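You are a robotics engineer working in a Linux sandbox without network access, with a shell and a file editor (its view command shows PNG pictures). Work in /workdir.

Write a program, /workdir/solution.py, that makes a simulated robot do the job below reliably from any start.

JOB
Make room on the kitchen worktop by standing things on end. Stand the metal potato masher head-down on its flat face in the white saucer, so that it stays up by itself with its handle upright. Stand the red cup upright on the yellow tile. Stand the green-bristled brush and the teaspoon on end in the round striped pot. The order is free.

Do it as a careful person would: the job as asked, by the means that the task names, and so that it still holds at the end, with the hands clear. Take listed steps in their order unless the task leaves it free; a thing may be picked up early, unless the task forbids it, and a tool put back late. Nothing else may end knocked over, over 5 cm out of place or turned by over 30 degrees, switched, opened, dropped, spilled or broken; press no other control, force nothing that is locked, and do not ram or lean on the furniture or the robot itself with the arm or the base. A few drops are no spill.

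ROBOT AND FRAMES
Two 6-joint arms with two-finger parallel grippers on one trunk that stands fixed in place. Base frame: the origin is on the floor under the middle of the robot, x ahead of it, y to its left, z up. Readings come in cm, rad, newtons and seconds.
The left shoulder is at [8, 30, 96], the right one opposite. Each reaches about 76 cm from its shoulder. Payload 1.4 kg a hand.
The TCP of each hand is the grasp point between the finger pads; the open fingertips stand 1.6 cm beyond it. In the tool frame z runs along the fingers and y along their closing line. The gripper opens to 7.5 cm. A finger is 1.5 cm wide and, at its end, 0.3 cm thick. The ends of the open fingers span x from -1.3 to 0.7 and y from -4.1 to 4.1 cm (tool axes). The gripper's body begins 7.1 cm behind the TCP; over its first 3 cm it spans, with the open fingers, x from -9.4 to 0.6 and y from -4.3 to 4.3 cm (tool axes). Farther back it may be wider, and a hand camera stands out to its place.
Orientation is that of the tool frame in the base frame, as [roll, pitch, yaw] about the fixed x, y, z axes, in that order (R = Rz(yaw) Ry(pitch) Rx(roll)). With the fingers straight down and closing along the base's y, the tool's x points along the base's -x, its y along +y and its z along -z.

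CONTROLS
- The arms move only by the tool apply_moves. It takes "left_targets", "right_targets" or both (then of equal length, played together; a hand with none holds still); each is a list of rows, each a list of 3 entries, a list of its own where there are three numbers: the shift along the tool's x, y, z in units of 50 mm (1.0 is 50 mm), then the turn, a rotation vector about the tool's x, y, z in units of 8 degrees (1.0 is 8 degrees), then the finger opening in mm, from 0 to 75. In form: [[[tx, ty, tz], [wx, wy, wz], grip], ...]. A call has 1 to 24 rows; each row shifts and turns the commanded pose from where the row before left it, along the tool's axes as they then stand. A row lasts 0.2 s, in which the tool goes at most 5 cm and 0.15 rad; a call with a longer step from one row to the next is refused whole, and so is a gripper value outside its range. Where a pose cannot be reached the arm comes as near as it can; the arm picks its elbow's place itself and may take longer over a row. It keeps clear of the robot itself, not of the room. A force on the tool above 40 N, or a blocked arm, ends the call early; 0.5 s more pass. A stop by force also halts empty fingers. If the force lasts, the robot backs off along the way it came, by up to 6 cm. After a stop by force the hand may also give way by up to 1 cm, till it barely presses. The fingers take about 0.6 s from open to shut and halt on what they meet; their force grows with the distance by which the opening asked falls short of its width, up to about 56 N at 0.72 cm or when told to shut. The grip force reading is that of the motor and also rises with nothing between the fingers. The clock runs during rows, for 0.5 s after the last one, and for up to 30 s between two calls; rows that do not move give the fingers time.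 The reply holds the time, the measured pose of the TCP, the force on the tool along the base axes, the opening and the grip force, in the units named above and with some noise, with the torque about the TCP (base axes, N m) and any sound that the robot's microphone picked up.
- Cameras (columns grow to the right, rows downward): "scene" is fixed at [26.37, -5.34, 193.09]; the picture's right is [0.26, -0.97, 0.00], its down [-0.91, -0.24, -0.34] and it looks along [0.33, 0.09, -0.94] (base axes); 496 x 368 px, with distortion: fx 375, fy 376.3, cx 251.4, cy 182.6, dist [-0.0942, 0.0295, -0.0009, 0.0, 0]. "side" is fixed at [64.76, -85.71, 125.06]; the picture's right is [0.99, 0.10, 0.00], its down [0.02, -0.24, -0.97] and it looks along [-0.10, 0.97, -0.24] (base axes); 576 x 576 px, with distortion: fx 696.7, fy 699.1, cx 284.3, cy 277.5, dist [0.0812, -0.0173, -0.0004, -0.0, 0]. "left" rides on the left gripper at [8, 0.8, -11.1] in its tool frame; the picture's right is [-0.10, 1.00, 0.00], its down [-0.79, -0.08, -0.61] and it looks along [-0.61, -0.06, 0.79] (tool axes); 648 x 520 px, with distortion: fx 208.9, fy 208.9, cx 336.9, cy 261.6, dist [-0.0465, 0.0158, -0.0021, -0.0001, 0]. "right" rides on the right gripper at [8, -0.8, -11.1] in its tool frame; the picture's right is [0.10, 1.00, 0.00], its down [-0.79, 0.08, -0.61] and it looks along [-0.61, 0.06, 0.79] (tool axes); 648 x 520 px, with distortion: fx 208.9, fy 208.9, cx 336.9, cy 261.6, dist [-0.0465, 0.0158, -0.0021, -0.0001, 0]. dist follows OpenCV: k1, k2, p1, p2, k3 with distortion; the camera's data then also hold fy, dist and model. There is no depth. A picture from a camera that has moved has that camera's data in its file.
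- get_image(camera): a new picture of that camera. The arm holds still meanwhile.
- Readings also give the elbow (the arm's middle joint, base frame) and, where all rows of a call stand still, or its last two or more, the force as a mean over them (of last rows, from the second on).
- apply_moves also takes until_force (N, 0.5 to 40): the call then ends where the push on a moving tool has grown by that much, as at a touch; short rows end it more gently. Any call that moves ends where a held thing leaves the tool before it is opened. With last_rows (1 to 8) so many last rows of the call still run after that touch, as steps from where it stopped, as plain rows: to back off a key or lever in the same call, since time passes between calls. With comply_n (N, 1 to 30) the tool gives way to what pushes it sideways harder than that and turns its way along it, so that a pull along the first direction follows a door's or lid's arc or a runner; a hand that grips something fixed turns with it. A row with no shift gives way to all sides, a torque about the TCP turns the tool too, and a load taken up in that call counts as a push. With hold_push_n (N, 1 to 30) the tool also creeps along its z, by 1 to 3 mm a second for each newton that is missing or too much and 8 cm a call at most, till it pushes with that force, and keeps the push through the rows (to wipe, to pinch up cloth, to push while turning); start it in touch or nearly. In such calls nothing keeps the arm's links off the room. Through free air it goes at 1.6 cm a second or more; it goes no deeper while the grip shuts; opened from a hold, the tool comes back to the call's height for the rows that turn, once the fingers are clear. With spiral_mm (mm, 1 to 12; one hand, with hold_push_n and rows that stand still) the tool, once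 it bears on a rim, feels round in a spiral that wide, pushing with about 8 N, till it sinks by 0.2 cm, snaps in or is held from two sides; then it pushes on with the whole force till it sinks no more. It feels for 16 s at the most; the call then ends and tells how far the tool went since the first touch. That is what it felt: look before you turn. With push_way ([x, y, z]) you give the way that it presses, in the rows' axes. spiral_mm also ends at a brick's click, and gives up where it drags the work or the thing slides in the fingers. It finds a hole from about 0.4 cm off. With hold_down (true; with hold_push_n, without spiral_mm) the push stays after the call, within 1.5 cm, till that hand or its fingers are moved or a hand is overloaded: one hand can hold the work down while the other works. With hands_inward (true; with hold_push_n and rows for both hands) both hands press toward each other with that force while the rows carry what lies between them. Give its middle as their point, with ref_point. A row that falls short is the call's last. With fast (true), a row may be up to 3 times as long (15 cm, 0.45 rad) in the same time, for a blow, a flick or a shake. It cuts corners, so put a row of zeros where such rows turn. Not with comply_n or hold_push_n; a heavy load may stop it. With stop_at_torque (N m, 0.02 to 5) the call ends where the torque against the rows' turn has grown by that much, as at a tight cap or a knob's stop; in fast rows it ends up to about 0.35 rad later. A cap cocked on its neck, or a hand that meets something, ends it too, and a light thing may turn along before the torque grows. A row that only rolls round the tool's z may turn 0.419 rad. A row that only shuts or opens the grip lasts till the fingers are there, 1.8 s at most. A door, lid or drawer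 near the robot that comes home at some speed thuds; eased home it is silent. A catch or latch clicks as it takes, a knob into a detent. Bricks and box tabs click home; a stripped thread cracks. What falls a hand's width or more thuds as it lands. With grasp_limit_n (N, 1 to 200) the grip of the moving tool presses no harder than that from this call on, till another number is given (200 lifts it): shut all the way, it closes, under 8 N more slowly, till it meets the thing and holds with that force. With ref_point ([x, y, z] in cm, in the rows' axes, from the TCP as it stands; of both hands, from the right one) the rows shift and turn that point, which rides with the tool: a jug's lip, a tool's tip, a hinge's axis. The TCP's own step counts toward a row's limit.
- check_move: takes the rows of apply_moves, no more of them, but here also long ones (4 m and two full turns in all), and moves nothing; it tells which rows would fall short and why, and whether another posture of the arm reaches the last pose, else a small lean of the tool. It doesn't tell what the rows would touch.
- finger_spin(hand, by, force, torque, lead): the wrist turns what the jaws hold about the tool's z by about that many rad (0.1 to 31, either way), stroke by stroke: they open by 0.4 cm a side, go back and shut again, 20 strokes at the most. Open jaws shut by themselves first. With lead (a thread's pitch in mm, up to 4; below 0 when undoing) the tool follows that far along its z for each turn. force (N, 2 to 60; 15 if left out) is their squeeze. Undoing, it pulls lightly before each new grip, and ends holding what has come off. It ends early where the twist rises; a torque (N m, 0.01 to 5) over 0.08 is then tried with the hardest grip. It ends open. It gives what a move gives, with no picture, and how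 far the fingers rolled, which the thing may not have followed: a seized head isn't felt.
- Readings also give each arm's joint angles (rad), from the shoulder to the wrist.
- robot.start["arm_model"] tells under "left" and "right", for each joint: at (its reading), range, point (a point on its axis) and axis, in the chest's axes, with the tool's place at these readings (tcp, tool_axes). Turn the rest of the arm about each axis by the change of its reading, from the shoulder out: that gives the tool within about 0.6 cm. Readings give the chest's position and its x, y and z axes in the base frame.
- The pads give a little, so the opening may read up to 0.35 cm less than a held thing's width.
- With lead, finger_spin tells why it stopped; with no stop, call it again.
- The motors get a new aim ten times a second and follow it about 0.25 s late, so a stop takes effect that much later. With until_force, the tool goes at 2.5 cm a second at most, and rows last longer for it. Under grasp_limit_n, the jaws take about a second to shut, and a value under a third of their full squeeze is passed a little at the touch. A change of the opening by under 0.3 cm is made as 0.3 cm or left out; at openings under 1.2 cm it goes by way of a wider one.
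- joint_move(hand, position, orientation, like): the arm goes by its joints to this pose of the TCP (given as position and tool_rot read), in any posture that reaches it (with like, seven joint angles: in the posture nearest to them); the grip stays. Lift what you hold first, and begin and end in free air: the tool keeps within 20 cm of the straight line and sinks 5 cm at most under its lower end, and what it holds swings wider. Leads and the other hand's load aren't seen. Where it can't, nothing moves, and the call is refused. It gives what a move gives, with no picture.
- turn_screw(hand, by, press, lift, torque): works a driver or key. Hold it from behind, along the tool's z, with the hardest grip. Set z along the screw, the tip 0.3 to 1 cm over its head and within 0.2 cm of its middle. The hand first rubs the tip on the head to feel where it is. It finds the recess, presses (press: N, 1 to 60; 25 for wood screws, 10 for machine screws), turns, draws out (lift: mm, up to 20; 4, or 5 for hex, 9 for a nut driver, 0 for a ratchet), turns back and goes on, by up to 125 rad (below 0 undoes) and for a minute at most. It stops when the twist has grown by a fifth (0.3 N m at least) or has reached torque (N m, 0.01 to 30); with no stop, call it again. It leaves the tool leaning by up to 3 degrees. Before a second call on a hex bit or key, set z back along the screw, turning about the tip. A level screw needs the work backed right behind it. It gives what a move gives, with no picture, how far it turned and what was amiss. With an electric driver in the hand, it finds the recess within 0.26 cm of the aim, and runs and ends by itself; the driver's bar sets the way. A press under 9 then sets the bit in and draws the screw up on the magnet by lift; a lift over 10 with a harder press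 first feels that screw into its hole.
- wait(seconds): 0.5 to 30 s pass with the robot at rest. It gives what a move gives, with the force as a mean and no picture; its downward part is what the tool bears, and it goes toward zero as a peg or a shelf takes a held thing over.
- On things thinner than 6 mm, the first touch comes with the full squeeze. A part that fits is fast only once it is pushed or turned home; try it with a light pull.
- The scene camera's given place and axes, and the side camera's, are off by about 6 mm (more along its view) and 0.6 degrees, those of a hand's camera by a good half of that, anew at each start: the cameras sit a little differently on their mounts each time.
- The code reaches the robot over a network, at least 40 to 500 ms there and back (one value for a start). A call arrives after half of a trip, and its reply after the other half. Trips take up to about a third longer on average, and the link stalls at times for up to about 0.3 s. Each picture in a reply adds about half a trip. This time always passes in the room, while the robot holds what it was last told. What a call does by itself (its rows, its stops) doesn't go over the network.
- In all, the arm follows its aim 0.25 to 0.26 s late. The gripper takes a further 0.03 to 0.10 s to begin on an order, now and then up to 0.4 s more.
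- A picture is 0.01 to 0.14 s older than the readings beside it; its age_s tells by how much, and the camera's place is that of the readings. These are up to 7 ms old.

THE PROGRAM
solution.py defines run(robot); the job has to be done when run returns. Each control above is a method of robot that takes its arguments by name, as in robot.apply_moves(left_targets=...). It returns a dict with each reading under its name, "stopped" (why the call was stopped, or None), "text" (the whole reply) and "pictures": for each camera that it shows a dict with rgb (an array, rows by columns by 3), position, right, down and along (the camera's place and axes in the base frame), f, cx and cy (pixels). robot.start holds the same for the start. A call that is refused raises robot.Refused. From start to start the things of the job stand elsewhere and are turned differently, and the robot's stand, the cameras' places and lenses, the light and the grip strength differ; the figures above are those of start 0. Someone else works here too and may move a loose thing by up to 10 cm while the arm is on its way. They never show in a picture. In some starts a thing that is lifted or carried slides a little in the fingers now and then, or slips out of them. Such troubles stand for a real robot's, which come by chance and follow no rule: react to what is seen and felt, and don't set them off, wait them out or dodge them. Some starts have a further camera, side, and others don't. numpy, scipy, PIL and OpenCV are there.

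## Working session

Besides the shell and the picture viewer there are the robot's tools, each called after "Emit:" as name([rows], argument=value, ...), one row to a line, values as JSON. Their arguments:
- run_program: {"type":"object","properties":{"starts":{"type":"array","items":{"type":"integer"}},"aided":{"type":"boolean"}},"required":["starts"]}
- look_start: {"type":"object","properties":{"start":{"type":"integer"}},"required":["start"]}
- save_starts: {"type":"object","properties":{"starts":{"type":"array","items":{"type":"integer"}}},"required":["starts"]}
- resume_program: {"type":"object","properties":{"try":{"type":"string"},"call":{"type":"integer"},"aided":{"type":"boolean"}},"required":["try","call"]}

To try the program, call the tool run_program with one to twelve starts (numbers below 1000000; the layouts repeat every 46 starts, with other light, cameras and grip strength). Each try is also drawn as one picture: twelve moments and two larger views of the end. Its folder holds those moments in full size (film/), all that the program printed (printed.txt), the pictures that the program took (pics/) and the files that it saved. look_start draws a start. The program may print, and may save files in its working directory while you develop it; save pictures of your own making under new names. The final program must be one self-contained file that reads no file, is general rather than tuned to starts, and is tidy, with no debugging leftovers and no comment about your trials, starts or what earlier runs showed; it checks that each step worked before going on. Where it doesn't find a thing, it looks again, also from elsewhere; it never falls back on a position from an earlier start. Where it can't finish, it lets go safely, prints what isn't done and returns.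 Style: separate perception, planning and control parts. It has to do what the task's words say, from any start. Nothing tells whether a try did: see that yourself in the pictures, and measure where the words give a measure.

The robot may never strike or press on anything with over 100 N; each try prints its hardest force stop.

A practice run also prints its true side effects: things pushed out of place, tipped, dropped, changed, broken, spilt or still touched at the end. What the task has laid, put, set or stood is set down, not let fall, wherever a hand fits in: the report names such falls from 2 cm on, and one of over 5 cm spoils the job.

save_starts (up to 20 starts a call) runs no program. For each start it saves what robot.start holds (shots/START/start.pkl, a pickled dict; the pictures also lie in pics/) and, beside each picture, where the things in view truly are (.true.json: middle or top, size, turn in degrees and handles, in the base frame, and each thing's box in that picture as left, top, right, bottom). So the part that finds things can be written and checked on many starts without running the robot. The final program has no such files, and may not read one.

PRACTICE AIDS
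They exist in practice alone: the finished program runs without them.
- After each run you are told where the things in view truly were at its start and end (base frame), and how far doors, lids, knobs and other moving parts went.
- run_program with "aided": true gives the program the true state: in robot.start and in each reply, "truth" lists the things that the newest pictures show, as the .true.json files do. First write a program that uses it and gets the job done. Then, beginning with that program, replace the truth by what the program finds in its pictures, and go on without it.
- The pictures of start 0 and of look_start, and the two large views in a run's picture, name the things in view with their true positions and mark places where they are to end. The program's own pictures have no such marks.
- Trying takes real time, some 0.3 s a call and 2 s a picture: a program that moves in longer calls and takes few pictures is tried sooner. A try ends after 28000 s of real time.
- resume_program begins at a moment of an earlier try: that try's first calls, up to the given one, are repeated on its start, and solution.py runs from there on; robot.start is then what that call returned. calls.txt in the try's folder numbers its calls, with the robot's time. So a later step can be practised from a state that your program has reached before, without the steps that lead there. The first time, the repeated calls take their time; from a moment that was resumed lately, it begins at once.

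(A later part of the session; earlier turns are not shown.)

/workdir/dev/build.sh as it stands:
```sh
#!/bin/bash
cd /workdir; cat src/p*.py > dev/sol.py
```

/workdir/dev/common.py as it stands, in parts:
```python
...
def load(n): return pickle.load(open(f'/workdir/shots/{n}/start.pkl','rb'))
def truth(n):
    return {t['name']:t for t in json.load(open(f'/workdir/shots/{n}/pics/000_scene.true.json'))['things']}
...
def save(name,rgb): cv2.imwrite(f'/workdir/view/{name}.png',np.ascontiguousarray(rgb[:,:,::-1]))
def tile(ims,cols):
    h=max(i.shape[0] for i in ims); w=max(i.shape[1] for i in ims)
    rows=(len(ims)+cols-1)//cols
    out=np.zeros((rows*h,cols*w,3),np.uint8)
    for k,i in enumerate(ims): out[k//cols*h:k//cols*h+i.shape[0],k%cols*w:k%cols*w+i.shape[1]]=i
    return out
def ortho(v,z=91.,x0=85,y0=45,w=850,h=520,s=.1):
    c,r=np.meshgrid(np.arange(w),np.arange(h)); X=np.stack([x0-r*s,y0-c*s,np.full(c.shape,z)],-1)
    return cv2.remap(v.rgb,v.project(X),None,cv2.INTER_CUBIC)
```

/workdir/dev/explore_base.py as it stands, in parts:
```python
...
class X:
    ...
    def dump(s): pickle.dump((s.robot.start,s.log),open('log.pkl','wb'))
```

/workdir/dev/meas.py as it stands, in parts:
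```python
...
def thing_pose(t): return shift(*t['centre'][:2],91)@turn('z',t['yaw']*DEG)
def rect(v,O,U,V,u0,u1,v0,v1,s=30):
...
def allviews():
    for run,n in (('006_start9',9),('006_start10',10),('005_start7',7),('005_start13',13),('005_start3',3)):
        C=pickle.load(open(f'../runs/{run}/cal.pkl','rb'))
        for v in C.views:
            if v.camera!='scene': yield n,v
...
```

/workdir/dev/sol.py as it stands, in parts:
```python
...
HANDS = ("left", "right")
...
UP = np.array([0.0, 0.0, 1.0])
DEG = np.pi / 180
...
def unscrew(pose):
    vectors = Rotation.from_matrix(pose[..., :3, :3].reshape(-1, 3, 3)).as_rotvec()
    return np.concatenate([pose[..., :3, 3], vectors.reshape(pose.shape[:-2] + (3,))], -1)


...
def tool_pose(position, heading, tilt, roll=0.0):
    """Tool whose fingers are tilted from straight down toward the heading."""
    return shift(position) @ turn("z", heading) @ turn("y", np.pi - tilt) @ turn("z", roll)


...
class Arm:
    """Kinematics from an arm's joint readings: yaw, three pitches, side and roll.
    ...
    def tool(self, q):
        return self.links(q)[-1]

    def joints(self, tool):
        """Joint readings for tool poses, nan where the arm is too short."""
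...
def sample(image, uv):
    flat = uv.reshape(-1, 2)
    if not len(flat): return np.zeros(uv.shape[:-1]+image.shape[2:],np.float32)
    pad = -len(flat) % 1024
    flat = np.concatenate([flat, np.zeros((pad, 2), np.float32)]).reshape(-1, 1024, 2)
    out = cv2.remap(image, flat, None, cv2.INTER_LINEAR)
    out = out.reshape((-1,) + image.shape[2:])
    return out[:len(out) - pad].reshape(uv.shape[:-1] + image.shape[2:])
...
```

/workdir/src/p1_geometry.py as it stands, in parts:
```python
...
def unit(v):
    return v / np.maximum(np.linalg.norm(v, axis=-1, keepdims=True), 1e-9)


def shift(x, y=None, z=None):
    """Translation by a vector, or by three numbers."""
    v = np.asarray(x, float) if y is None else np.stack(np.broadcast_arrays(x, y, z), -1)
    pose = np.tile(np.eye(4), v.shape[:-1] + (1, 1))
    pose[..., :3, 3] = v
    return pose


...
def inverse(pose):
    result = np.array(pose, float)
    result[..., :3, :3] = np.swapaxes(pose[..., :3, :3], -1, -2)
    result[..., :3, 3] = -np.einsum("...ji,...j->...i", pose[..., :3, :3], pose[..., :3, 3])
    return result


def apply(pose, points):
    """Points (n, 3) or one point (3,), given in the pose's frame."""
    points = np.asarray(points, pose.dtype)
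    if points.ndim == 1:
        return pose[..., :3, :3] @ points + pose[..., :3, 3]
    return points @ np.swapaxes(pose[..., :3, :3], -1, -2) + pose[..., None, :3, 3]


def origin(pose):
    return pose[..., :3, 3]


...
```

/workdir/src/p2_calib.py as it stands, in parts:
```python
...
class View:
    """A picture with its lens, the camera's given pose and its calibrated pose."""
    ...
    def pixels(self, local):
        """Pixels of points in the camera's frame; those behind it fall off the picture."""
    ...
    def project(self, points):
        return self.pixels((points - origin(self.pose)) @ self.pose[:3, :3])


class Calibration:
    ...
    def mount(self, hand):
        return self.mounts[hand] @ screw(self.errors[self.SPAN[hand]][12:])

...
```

View /workdir/view/z.png

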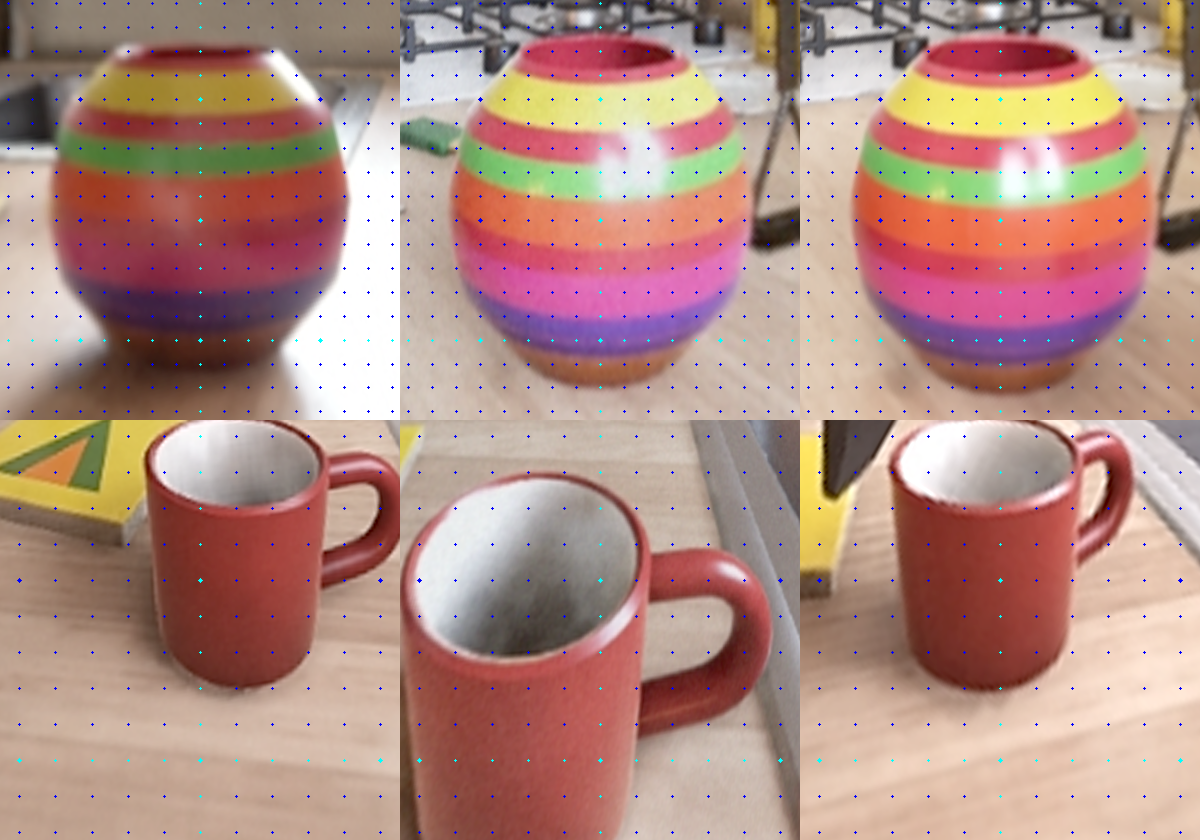

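```bash
cd /workdir/dev && export OMP_NUM_THREADS=1 OPENBLAS_NUM_THREADS=1 && cat >> meas.py <<'E'
def vtruth(n,v,name):
    for t in v.truth or []:
        if t['name']==name: return t
def best2(name,pts,key,k=3,off=0):
    out=[]
    for n,v in allviews():
        t=vtruth(n,v,name)
        if t is None: continue
        T=thing_pose(t)@shift(off,0,0); uv=v.project(apply(T,pts))
        if (uv<8).any() or (uv>[640,512]).any() or (sample(v.hidden.astype(np.float32),uv)>0).any(): continue
        c=apply(inverse(T),origin(v.pose)); out.append((key(c),n,v,T,c))
    out.sort(key=lambda a:a[0]); return out[:k]
E
cat > m2.py <<'E'
from meas import *
ims=[]
for name,R,H,s,off,kk in (('coffee cup',3.2,6,30,-1.95,3),('dishwasher tablet saucer',6.5,1.6,28,0,3)):
    pts=np.array([[R*np.cos(a),R*np.sin(a),z] for a in np.arange(6) for z in (0,H)])
    b=best2(name,pts,lambda c:np.linalg.norm(c)*(1+5*abs(c[2]-H/2)/np.linalg.norm(c[:2])+(2*abs(c[0]/c[1]) if off else 0)),kk,off)
    for _,n,v,T,c in b:
        print(name,n,c); d=unit((origin(T)-origin(v.pose))*[1,1,0]); U=np.cross(d,UP)
        if off: U=T[:3,0]
        ims.append(rect(v,origin(T),U,UP,-200/s+(2 if off else 0),200/s+(2 if off else 0),-100/s,260/s,s))
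name='dishwasher tablet saucer'
for _,n,v,T,c in best2(name,pts,lambda c:np.linalg.norm(c)**2/c[2],3):
    print(name,n,c); ims.append(rect(v,origin(T)+[0,0,.4],np.array([0,-1.,0]),np.array([1.,0,0]),-7.1,7.1,-6.4,6.4,28))
save('z',tile(ims,3))
E
python m2.py
```

```text
coffee cup 3 [ -5.58 -18.64  16.53]
coffee cup 10 [  0.61 -12.81  16.29]
coffee cup 3 [  0.48 -19.99  19.51]
dishwasher tablet saucer 13 [ -1.84 -20.03   9.82]
dishwasher tablet saucer 3 [ -1.89 -19.68  10.61]
dishwasher tablet saucer 7 [ -7.92 -20.53  10.66]
dishwasher tablet saucer 9 [ -9.07 -13.    17.76]
dishwasher tablet saucer 10 [ -9.75 -13.78  16.39]
dishwasher tablet saucer 3 [ -1.89 -19.68  10.61]
```

View /workdir/view/z.png

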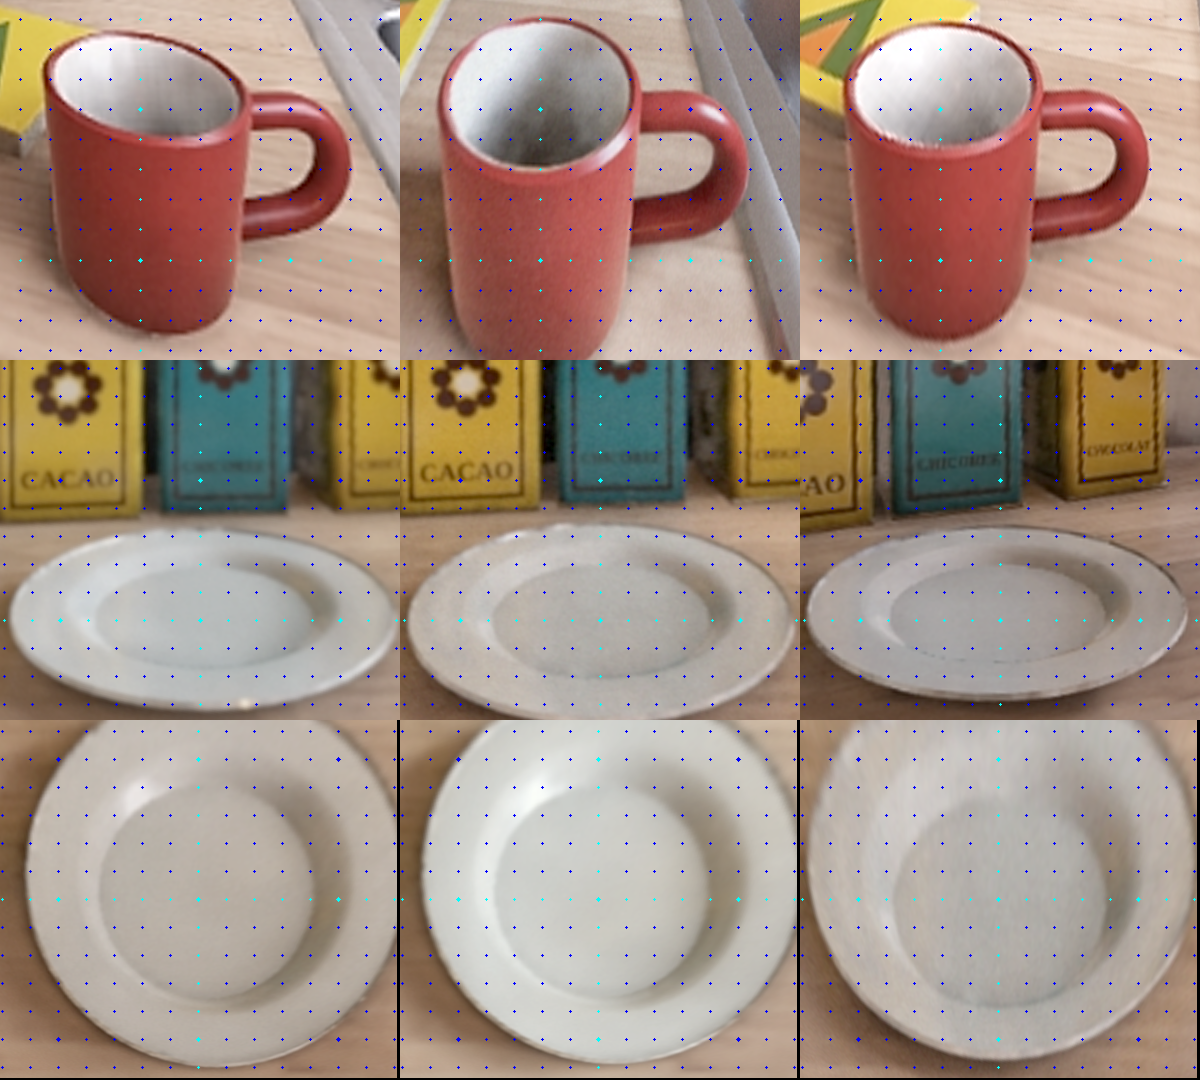

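```bash
cd /workdir/dev && export OMP_NUM_THREADS=1 OPENBLAS_NUM_THREADS=1 && cat > m2.py <<'E'
from meas import *
ims=[]
name='potato masher'
pts=np.array([[0,0,z] for z in np.linspace(0,27,8)])
for key,ax in ((lambda c:np.linalg.norm(c)**3/c[1]**2,0),(lambda c:np.linalg.norm(c)**3/c[0]**2,1)):
  for _,n,v,T,c in best2(name,pts,key,2):
    print(name,n,c); ims.append(rect(v,origin(T),T[:3,ax],UP,-4,4,-2,28,28))
a=tile(ims,4); ims=[]
pts=np.array([[x,y,0] for x in (-3.3,3.3) for y in (-2,2)])
for _,n,v,T,c in best2(name,pts,lambda c:np.linalg.norm(c)**2/c[2],3):
    print(name,n,c); ims.append(rect(v,origin(T)+[0,0,.3],T[:3,0],T[:3,1],-4.5,4.5,-3.5,3.5,40))
b=tile(ims,1)
save('z',np.hstack([a,b[:840]]))
E
python m2.py
```

```text
potato masher 13 [-13.3   22.69  11.91]
potato masher 3 [-12.97  22.75  12.51]
potato masher 9 [-31.77  17.23  20.84]
potato masher 10 [-31.57  16.7   21.73]
potato masher 9 [-12.77  27.59  26.13]
potato masher 3 [-23.26  15.92  16.92]
potato masher 7 [-24.75 -15.45  18.16]
```

View /workdir/view/z.png

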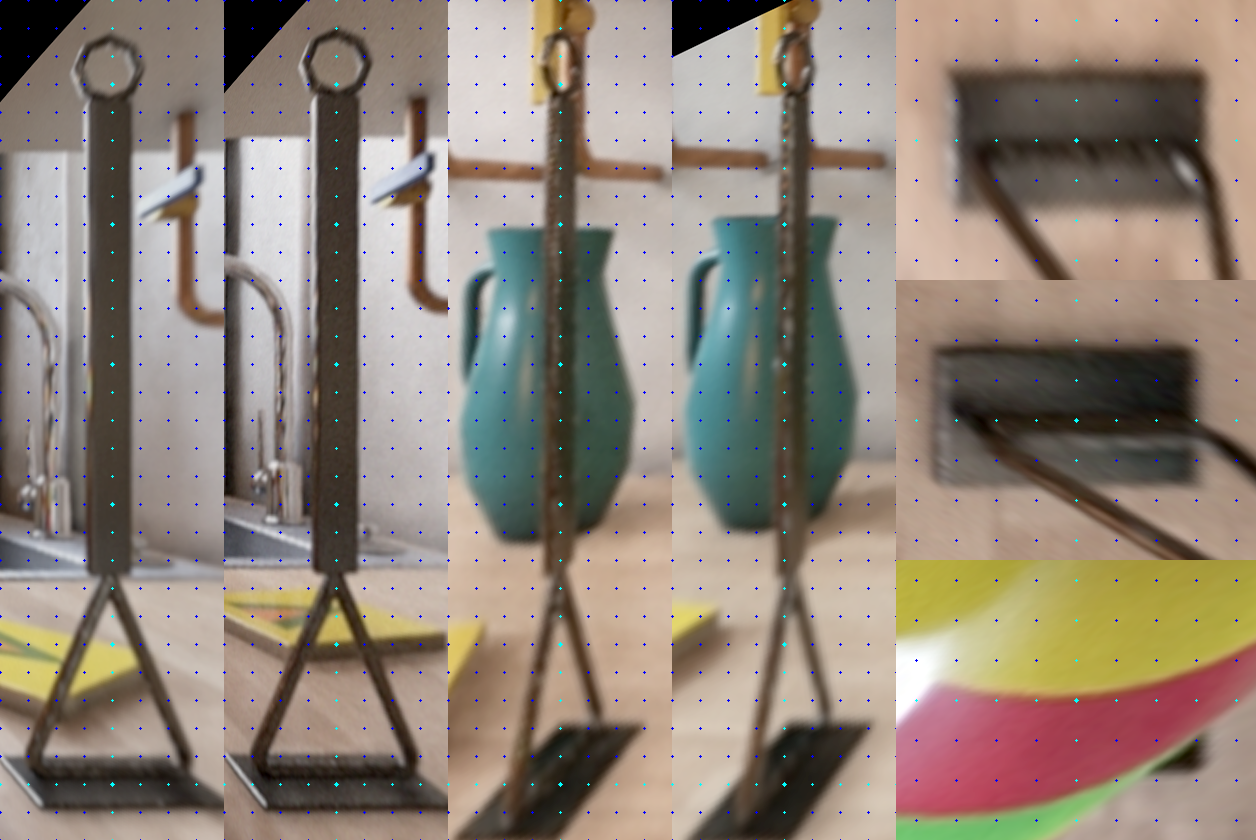

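```bash
cd /workdir/dev && export OMP_NUM_THREADS=1 OPENBLAS_NUM_THREADS=1
cat > m3.py <<'E'
from meas import *
out=[]
for run in ('006_start9','006_start10','005_start7','005_start13','005_start3'):
    C=pickle.load(open(f'../runs/{run}/cal.pkl','rb'))
    vs=[v for v in C.views if v.camera!='scene']
    for a,b in zip(vs[:-1],vs[1:]):
        if a.camera=='left' and b.camera=='right' and b.k==a.k+1:
            for v,o in ((a,b),(b,a)):
                T=o.pose@inverse(C.mount(o.camera)); pts=np.array([[0,0,2],[9,0,-11],[-10,0,-8],[-4,0,-26]])
                uv=v.project(apply(T,pts))
                if (uv<8).any() or (uv>[640,512]).any() or (sample(v.hidden.astype(np.float32),uv)>0).any(): continue
                out.append((apply(inverse(T),origin(v.pose))-[-2,0,-8],v,T,run))
print(len(out)); ims=[]
for ax in (1,0):
    out.sort(key=lambda a:np.linalg.norm(a[0])**5/a[0][ax]**4)
    for c,v,T,run in out[:2]:
        print(c,run)
        ims.append(rect(v,origin(T)+T[:3,0]*(0 if ax else -4.4),T[:3,1-ax],-T[:3,2],-14,12,-3,29,15))
save('z',tile(ims,4))
E
python m3.py
```

```text
2
[-32.95  51.69 -17.68] 006_start9
[-34.14  48.8  -19.75] 006_start10
[-34.14  48.8  -19.75] 006_start10
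[-32.95  51.69 -17.68] 006_start9
```

View /workdir/view/z.png

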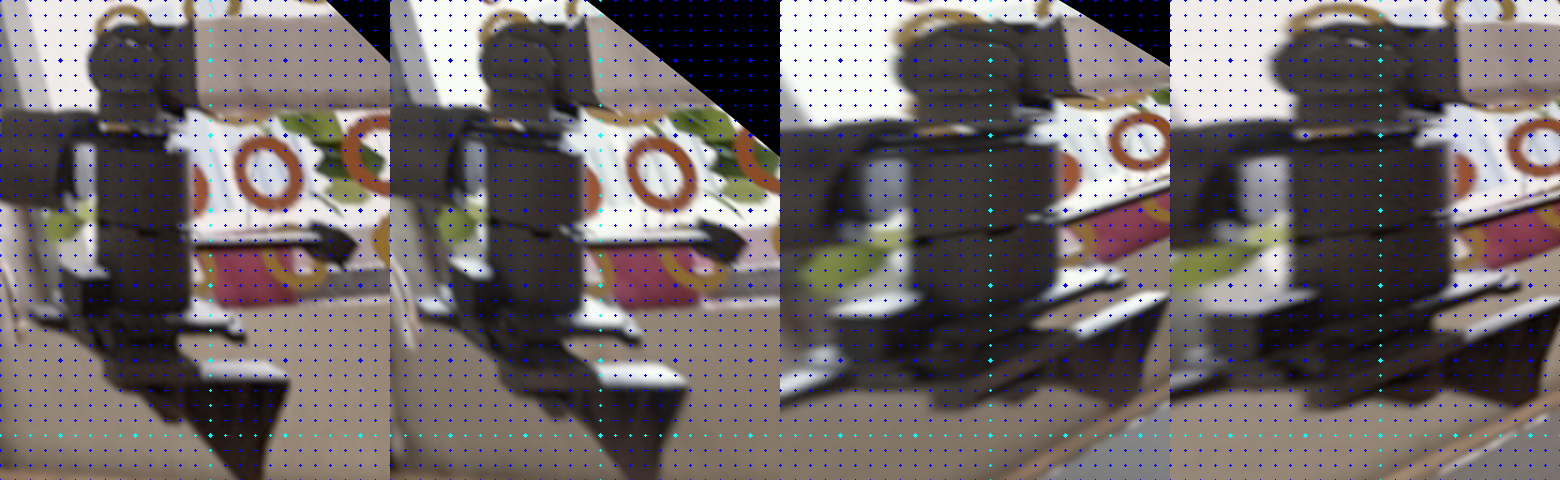

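```bash
cd /workdir/dev && export OMP_NUM_THREADS=1 OPENBLAS_NUM_THREADS=1 && cat > m3.py <<'E'
from meas import *
ims=[]
C=pickle.load(open(f'../runs/006_start9/cal.pkl','rb'))
for h in HANDS:
    vs=[v for v in C.views if v.camera==h]
    m=np.mean([v.rgb for v in vs],0); m=(np.clip(m/200,0,1)**.6*255).astype(np.uint8)
    im=cv2.resize(m[190:520,130:560],None,fx=1.7,fy=1.7,interpolation=cv2.INTER_CUBIC)
    for s in (1,-1):
      for p in [(x,s*3.75,z) for x in (-.75,.7) for z in (1.6,0,-2,-4,-6)]+[(0,0,0)]+[(.6,s*4.3,-7.1),(-9.4,s*4.3,-7.1)]:
        uv=(vs[0].pixels(apply(inverse(C.mount(h)),np.array(p,float)))+.5-[130,190])*1.7
        cv2.circle(im,tuple(int(a) for a in uv),2,(255,0,0) if p[0]>0 else (0,255,0),-1)
    ims.append(im)
save('z',tile(ims,2))
E
python m3.py
```

```text
(no output)
```

View /workdir/view/z.png

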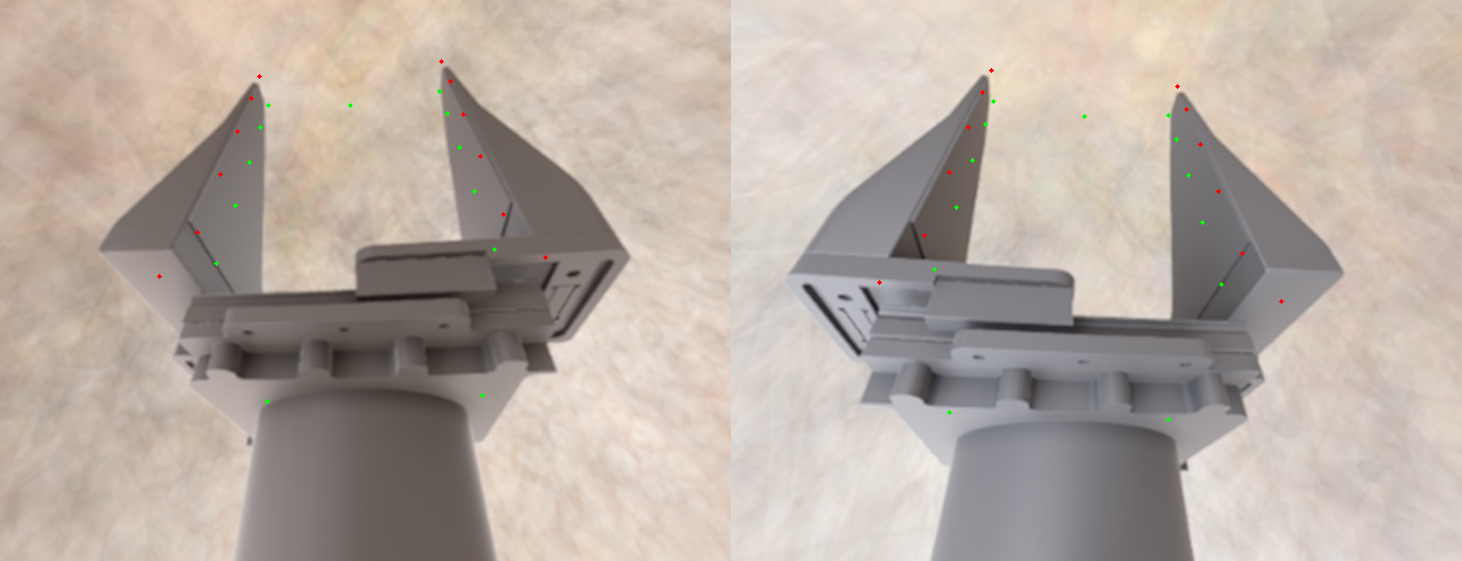

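```bash
cd /workdir/dev && cat > explore3.py <<'E'
import pickle
def readpose(r,h):
    T=shift(r[h+'_position']); T[:3,:3]=Rotation.from_euler('xyz',r[h+'_tool_rot']).as_matrix(); return T
def run(robot):
    A={h:Arm(h) for h in HANDS}
    cmd={h:readpose(robot.start,h) for h in HANDS}; log=[]; moves=[]; grip={h:75 for h in HANDS}
    def go(h,q,tag='',rest=1,**kw):
        q0=A[h].joints(cmd[h]); n=1
        while True:
            s=np.linspace(0,1,n+1); s=np.sin(s*np.pi/2)
            P=A[h].tool(q0+(q-q0)*s[:,None]); P[0]=cmd[h]
            S=unscrew(inverse(P[:-1])@P[1:])
            if np.linalg.norm(S[:,:3],axis=1).max()<3 and np.linalg.norm(S[:,3:],axis=1).max()<.13: break
            n+=1
        rows=[[list(s[:3]/5),list(s[3:]/8/DEG),grip[h]] for s in S]+[[[0,0,0],[0,0,0],grip[h]]]*rest
        for i in range(0,len(rows),24): r=robot.apply_moves(**{h+'_targets':rows[i:i+24]},**kw)
        cmd[h]=P[-1]
        if r['stopped'] or 'reach' in r['text']: print(tag,r['text'][:300])
        if r['stopped']: cmd[h]=readpose(r,h)
        moves.append((tag,h,q0,q,r)); return r
    def settle(h,q,tag):
        r=go(h,q,tag); c=q.copy()
        for k in range(5):
            c=c+q-A[h].joints(readpose(r,h)); r=go(h,c,tag+'fix',rest=0)
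        moves.append((tag+'goal',h,q,q,robot.wait(seconds=1)))
        return c
    def pic(c,tag): log.append((tag,grip['right'],moves[-1][-1],robot.get_image(camera=c)))
    J=lambda *a:A['right'].joints(tool_pose(*a))
    go('right',J([29,-30,100],0,0)); go('right',J([40,-32,112],0,60*DEG))
    q=settle('right',J([66,-35,114],0,90*DEG),'a'); pic('side','a')
    for g in (75,64,40,29,18,7,0):
        grip['right']=g; go('right',q,'grip',rest=4); pic('right','g')
    pic('side','a0')
    for roll in (90,-90):
        q=settle('right',J([66,-35,114],0,90*DEG,roll*DEG),'b')
        for g in (75,0):
            grip['right']=g; go('right',q,'grip',rest=4); pic('side','b%d'%roll)
    grip['right']=75
    q=settle('right',J([58,-50,118],-78*DEG,95*DEG),'c'); pic('side','c')
    q=settle('right',J([58,-35,110],0,60*DEG),'d'); pic('side','d')
    grip['right']=20
    q=settle('right',J([56,-24,96],0,30*DEG),'e'); q0=J([56,-24,96],0,30*DEG)
    for z in np.arange(95.5,89.9,-.5):
        go('right',J([56,-24,z],0,30*DEG)+q-q0,'down%.1f'%z,rest=2)
    pic('side','e')
    go('right',J([56,-24,100],0,30*DEG))
    pickle.dump((robot.start,log,moves),open('log.pkl','wb'))
E
bash build.sh; cat sol.py explore3.py > ../solution.py; cd ..; python -c "import solution"
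```

```text
(no output)
```

Emit:
run_program(starts=[0])

```text
start 0: the program ran to its end; ended at 113 s after 85 calls; force stops 0; side effects: none; picture: runs/007_start0/film.png
truly, at the start (base frame, cm): potato masher middle [62.0, -7.8, 104.5], turned 0.0 degrees; dishwasher tablet saucer middle [75.0, 13.0, 91.8], turned -90.0 degrees; coffee cup middle [43.4, -25.0, 94.0], turned 106.0 degrees; tile trivet middle [71.6, -21.7, 91.6], turned 136.0 degrees; pastry brush middle [48.6, 17.7, 91.6], turned 10.0 degrees; striped pot middle [47.8, -11.6, 96.9], turned -90.0 degrees; teaspoon middle [50.7, 5.2, 91.7], turned 171.0 degrees; oven temperature dial middle [34.5, 37.1, 80.6], turned to 0.0 degrees (shut 0.0, open 260.0); dishwasher start button middle [38.0, -30.1, 77.1], slid to -0.0 (shut 0.0, open 0.2); hob front left knob middle [50.3, 29.6, 93.0], turned to 0.0 degrees (shut 0.0, open 160.0); dishwasher power button middle [38.0, 3.9, 77.1], slid to -0.0 (shut 0.0, open 0.2); dishwasher program dial middle [37.1, -2.1, 77.7], turned to 0.0 degrees (shut 0.0, open 240.0); hob back left knob middle [62.3, 29.6, 93.0], turned to 0.0 degrees (shut 0.0, open 160.0); oven mode dial middle [34.5, 71.1, 80.6], turned to 0.0 degrees (shut 0.0, open 270.0); hob back right knob middle [74.3, 29.6, 93.0], turned to 0.0 degrees (shut 0.0, open 160.0); oven door middle [37.4, 54.1, 52.0], turned to -0.0 degrees (shut 0.0, open 88.0)
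truly, at the end (base frame, cm): potato masher middle [62.0, -7.8, 104.5], turned 0.0 degrees; dishwasher tablet saucer middle [75.0, 13.0, 91.8], turned -90.0 degrees; coffee cup middle [43.4, -25.0, 94.0], turned 106.0 degrees; tile trivet middle [71.6, -21.7, 91.6], turned 136.0 degrees; pastry brush middle [48.6, 17.7, 91.6], turned 10.0 degrees; striped pot middle [47.8, -11.6, 96.9], turned -90.0 degrees; teaspoon middle [50.7, 5.2, 91.7], turned 171.0 degrees; oven temperature dial middle [34.5, 37.1, 80.6], turned to 0.0 degrees (shut 0.0, open 260.0); hob front left knob middle [50.3, 29.6, 93.0], turned to 0.0 degrees (shut 0.0, open 160.0); dishwasher power button middle [38.0, 3.9, 77.1], slid to -0.0 (shut 0.0, open 0.2); dishwasher start button middle [38.0, -30.1, 77.1], slid to -0.0 (shut 0.0, open 0.2); jug middle [87.5, -23.1, 100.5], turned -70.0 degrees; hob back left knob middle [62.3, 29.6, 93.0], turned to 0.0 degrees (shut 0.0, open 160.0); dishwasher program dial middle [37.1, -2.1, 77.7], turned to 0.0 degrees (shut 0.0, open 240.0); gas cock middle [83.0, -20.0, 121.0], turned to 0.0 degrees (shut 90.0, open 0.0); boiler filling valve middle [83.0, -35.5, 123.5], turned to 90.0 degrees (shut 90.0, open 0.0)
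truly, parts that move: oven temperature dial turns from 0 (shut) to 260 (open) degrees: 0 at the start, 0 to 0 on the way, 0 at the end; dishwasher start button slides from 0 (shut) to 2 (open) mm: -0 at the start, -0 to -0 on the way, -0 at the end; hob front left knob turns from 0 (shut) to 160 (open) degrees: 0 at the start, 0 to 0 on the way, 0 at the end; dishwasher power button slides from 0 (shut) to 2 (open) mm: -0 at the start, -0 to -0 on the way, -0 at the end; dishwasher program dial turns from 0 (shut) to 240 (open) degrees: 0 at the start, 0 to 0 on the way, 0 at the end; hob back left knob turns from 0 (shut) to 160 (open) degrees: 0 at the start, 0 to 0 on the way, 0 at the end; oven mode dial turns from 0 (shut) to 270 (open) degrees: 0 at the start, 0 to 0 on the way, 0 at the end; hob back right knob turns from 0 (shut) to 160 (open) degrees: 0 at the start, 0 to 0 on the way, 0 at the end
```

```bash
cd /workdir/dev && export OMP_NUM_THREADS=1 OPENBLAS_NUM_THREADS=1 && cat > m4.py <<'E'
from meas import *
st,log,moves=pickle.load(open('../runs/007_start0/log.pkl','rb'))
A=Arm('right'); ims=[]
M=inverse(readpose(st,'right'))@View('right',st['pictures']['right']).given
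for tag,g,r,p in log:
    if 'side' not in p['pictures'] or tag in 'de': continue
    v=View('side',p['pictures']['side']); T=readpose(r,'right')
    if tag[0]=='a' and g: ims.append(rect(v,origin(T),T[:3,0],-T[:3,2],-15,12,-3,32,16))
    elif tag[0]=='b' and g: ims.append(rect(v,origin(T),T[:3,1],-T[:3,2],-12,12,-3,32,16))
    elif tag=='b90': ims.append(rect(v,origin(T),T[:3,1],-T[:3,2],-12,12,-3,32,16))
    elif tag=='c': ims.append(rect(v,apply(T,[0,0,-6]),T[:3,1],T[:3,0],-12,12,-16,12,16))
ims.append(cv2.resize([p for t,g,r,p in log if t=='d'][0]['pictures']['side']['rgb'],(432,432)))
save('z',tile(ims,3))
for k,(tag,h,q0,q,r) in enumerate(moves):
    if tag.endswith('goal'):
        print(tag,[ (np.round((A.joints(readpose(m[-1],h))-q)*1000).astype(int).tolist()) for m in moves[k-6:k+1]])
    if tag.startswith('down'): print(tag,np.round(r['right_position'],2),np.round((A.joints(readpose(r,h))-q)*1000),r['right_force'])
    if tag=='grip' and k<20: print(r['right_grip_width'],r['right_grasp_force'],end='; ')
print(r['right_joint angles'],r['right_position'],A.joints(readpose(r,h)))
E
python m4.py
```

```text
agoal [[2, -10, 7, 7, 2, -1], [0, 0, 0, 0, 2, 0], [0, 1, -5, 4, 0, 0], [0, 0, -1, -2, 2, -1], [0, 0, -1, -2, 0, -1], [0, 1, -4, -4, 0, 0], [0, 1, -3, -4, 2, 0]]
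7.5 0.1; 6.41 0.0; 4.0 0.0; 2.91 0.0; 1.79 0.1; 0.59 0.0; 0.0 43.5; bgoal [[4, -10, -5, 2, 8, -4], [-1, -1, -2, 2, -3, -2], [-1, 0, -1, -1, -3, -2], [-1, 1, 1, -1, -2, 2], [0, 1, 2, -2, -2, 5], [-2, 1, 0, 2, 2, 2], [-1, 1, 1, 1, 3, 2]]
bgoal [[-1, 15, -7, -1, 2, 9], [0, -1, -5, 1, 2, 0], [1, -1, 3, 0, -2, -4], [-1, -1, 6, -3, -4, -2], [-2, -1, 6, -3, -4, -2], [1, -1, 5, 2, 6, -2], [1, -2, 4, 2, 6, -2]]
cgoal [[4, -5, 8, -15, 0, -13], [-1, -6, -1, 13, -2, 8], [-1, -5, -1, 13, -2, 7], [0, 3, -1, 0, 0, 4], [-1, 3, -1, 1, -1, 5], [0, 4, -2, -1, 1, 3], [0, 4, -2, -1, 1, 3]]
dgoal [[4, 8, 2, -7, 9, 1], [1, 7, 0, 0, -2, 0], [-3, -2, 4, -1, -6, 0], [-1, -1, 4, 1, -3, -1], [-1, -2, 4, 0, -3, -1], [2, 0, -2, 5, 4, 1], [1, -2, 0, 2, 4, 2]]
egoal [[0, -11, 7, -7, -1, 1], [0, -1, 2, -2, -1, 1], [-1, -1, 2, -2, -1, 1], [-1, 8, -12, 13, -2, 0], [0, 5, -8, 3, 4, 1], [2, 6, 1, 1, 3, 0], [2, 6, 2, 0, 3, 0]]
down95.5 [ 55.9  -23.98  94.99] [ 0.  7. -4.  3.  2.  4.] [4.5, 0.6, 1.4]
down95.0 [ 55.88 -24.01  94.4 ] [-0.  9. -5.  5.  1.  4.] [3.7, 0.4, 1.2]
down94.5 [ 55.85 -23.97  93.79] [1. 8. 0. 0. 2. 5.] [3.3, 1.2, 0.7]
down94.0 [ 55.93 -24.    93.45] [-0.  9. -6.  3.  1.  4.] [5.1, 1.3, 1.0]
down93.5 [ 55.96 -24.    93.29] [ -0.   7. -17.  13.   1.   3.] [7.9, 1.0, 4.9]
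down93.0 [ 55.95 -23.99  93.26] [  0.   1. -23.  21.   2.   4.] [7.4, 0.1, 5.0]
down92.5 [ 55.93 -23.98  93.25] [  0.  -9. -25.  26.   2.   5.] [5.8, 1.6, 6.6]
down92.0 [ 55.91 -23.96  93.22] [  2. -18. -27.  30.   5.   4.] [3.8, 1.6, 7.4]
down91.5 [ 55.92 -24.    93.18] [  1. -27. -28.  33.   3.   4.] [2.3, 0.1, 8.4]
down91.0 [ 55.91 -23.98  93.16] [  1. -34. -35.  43.   5.   5.] [2.4, -0.3, 9.6]
down90.5 [ 55.92 -24.    93.12] [  1. -43. -37.  47.   5.   3.] [1.0, 0.5, 10.7]
down90.0 [ 55.91 -24.02  93.09] [  1. -52. -40.  54.   5.   3.] [-0.7, 0.3, 12.2]
[0.131, 0.627, 0.0, 0.953, 1.033, 1.641, 0.113] [56.01, -24.04, 100.25] [0.13 0.63 0.95 1.04 0.07 0.11]
```

View /workdir/view/z.png

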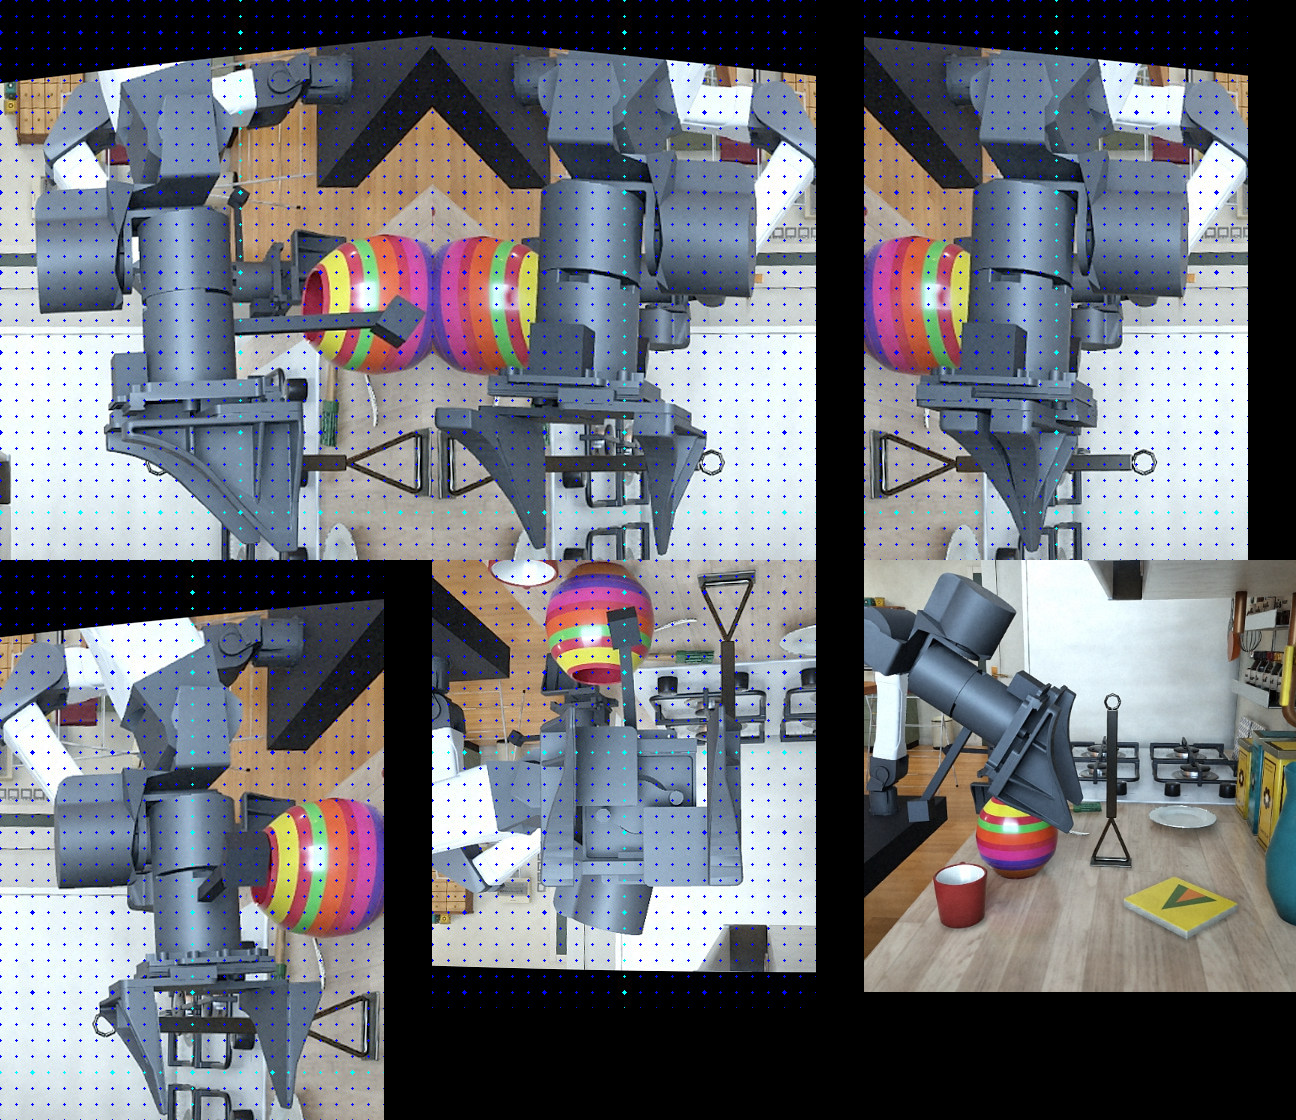

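```bash
cd /workdir/dev && export OMP_NUM_THREADS=1 OPENBLAS_NUM_THREADS=1
cat > m5.py <<'E'
from meas import *
C=pickle.load(open(f'../runs/006_start9/cal.pkl','rb')); k=truth(9)['hob front left knob']['centre']; print(k)
ims=[]
for z in (91,):
    st=np.array([ortho(v,z,k[0]+45,k[1]+30,1000,520,.13).astype(np.float32)+np.where(ortho(type('V',(),dict(rgb=(~v.hidden*255).astype(np.uint8),project=staticmethod(v.project))),z,k[0]+45,k[1]+30,1000,520,.13)>250,0,np.nan)[...,None].astype(np.float32) for v in C.views[::2] if origin(v.pose)[2]>105])
    im=np.nan_to_num(np.nanmedian(st,0)).astype(np.uint8)
    for x in range(-20,45,5):
        for y in range(-95,30,5): cv2.circle(im,(int((30-y)/.13),int((45-x)/.13)),2 if x%10==0 and y%10==0 else 1,(0,0,255) if x and y else (255,0,0),-1)
    ims.append(im)
vs=[v for v in C.views if v.camera=='right']
vs.sort(key=lambda v:np.linalg.norm(v.project(np.array([75,-50,105.]))-[324,150]))
ims.append(np.hstack([cv2.resize(v.rgb[::-1,::-1],(500,400)) for v in vs[:2]]))
save('z',np.vstack(ims))
for v in C.views[:24]:
    X=np.array([[x,y,91] for x in np.arange(-12,28.) for y in np.arange(-68,-8.)])+[k[0],k[1],0]; uv=v.project(X); ok=sample((~v.hidden).astype(np.float32),uv)>.99
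    if ok.sum()>50: print(v.camera[0],np.median(sample(v.rgb,uv)[ok],0).astype(int),int(v.rgb.mean()),end=' | ')
E
python m5.py 2>&1 | grep -v Warn
```

```text
[50.3, 39.6, 93.0]
s [172 136 106] 113 | l [184 145 112] 116 | r [202 168 134] 113 | l [167 140 117] 101 | r [184 152 122] 134 | l [170 132  98] 112 | r [191 160 131] 140 | l [187 158 134] 109 | r [168 138 111] 122 | l [197 158 121] 115 | r [185 160 136] 103 | l [189 155 126] 121 | r [201 170 133] 132 | l [160 125  96] 96 | r [196 165 131] 118 | l [166 129  95] 96 | r [199 167 137] 143 | l [192 154 124] 133 | r [188 154 116] 132 | l [179 141 110] 129 | r [153 119  98] 120 | l [181 142 109] 129 | r [199 168 142] 142 | l [199 160 125] 131 | 
```

View /workdir/view/z.png

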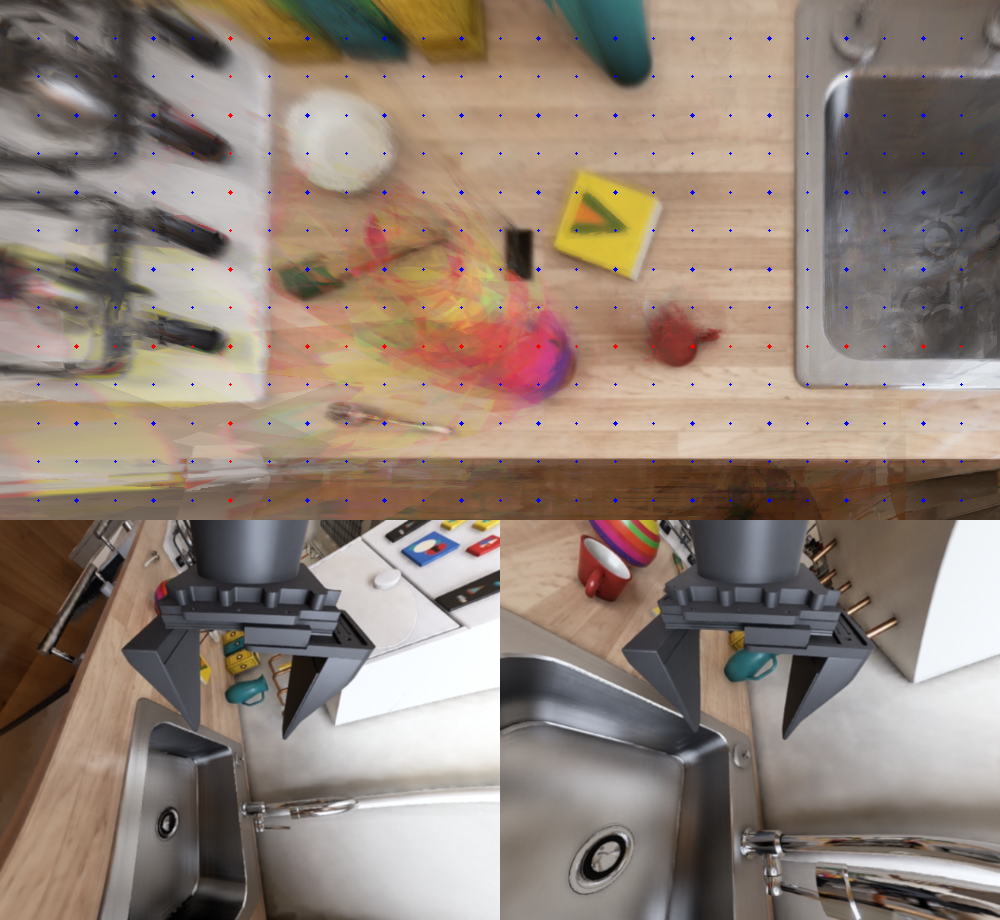

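```bash
cd /workdir/dev && export OMP_NUM_THREADS=1 OPENBLAS_NUM_THREADS=1
cat > m6.py <<'E'
from meas import *
ims=[]
acc={}
for run in ('006_start9','006_start10','005_start7','005_start13','005_start3'):
  C=pickle.load(open(f'../runs/{run}/cal.pkl','rb'))
  for h in HANDS:
    vs=[v for v in C.views if v.camera==h]
    m=np.mean([v.rgb for v in vs],0).astype(np.uint8)
    v=vs[0]; v.rgb=m; v.pose=C.mount(h); s=1 if h=='left' else -1
    a=rect(v,np.array([.7,0,0]),np.array([0,s*1.,0]),np.array([0,0,1.]),-8,8,-7,3,40)
    acc.setdefault(run[:3],[]).append(a)
    if run[:3]=='006': ims.append(a)
save('z',tile(ims,2))
E
python m6.py
```

```text
(no output)
```

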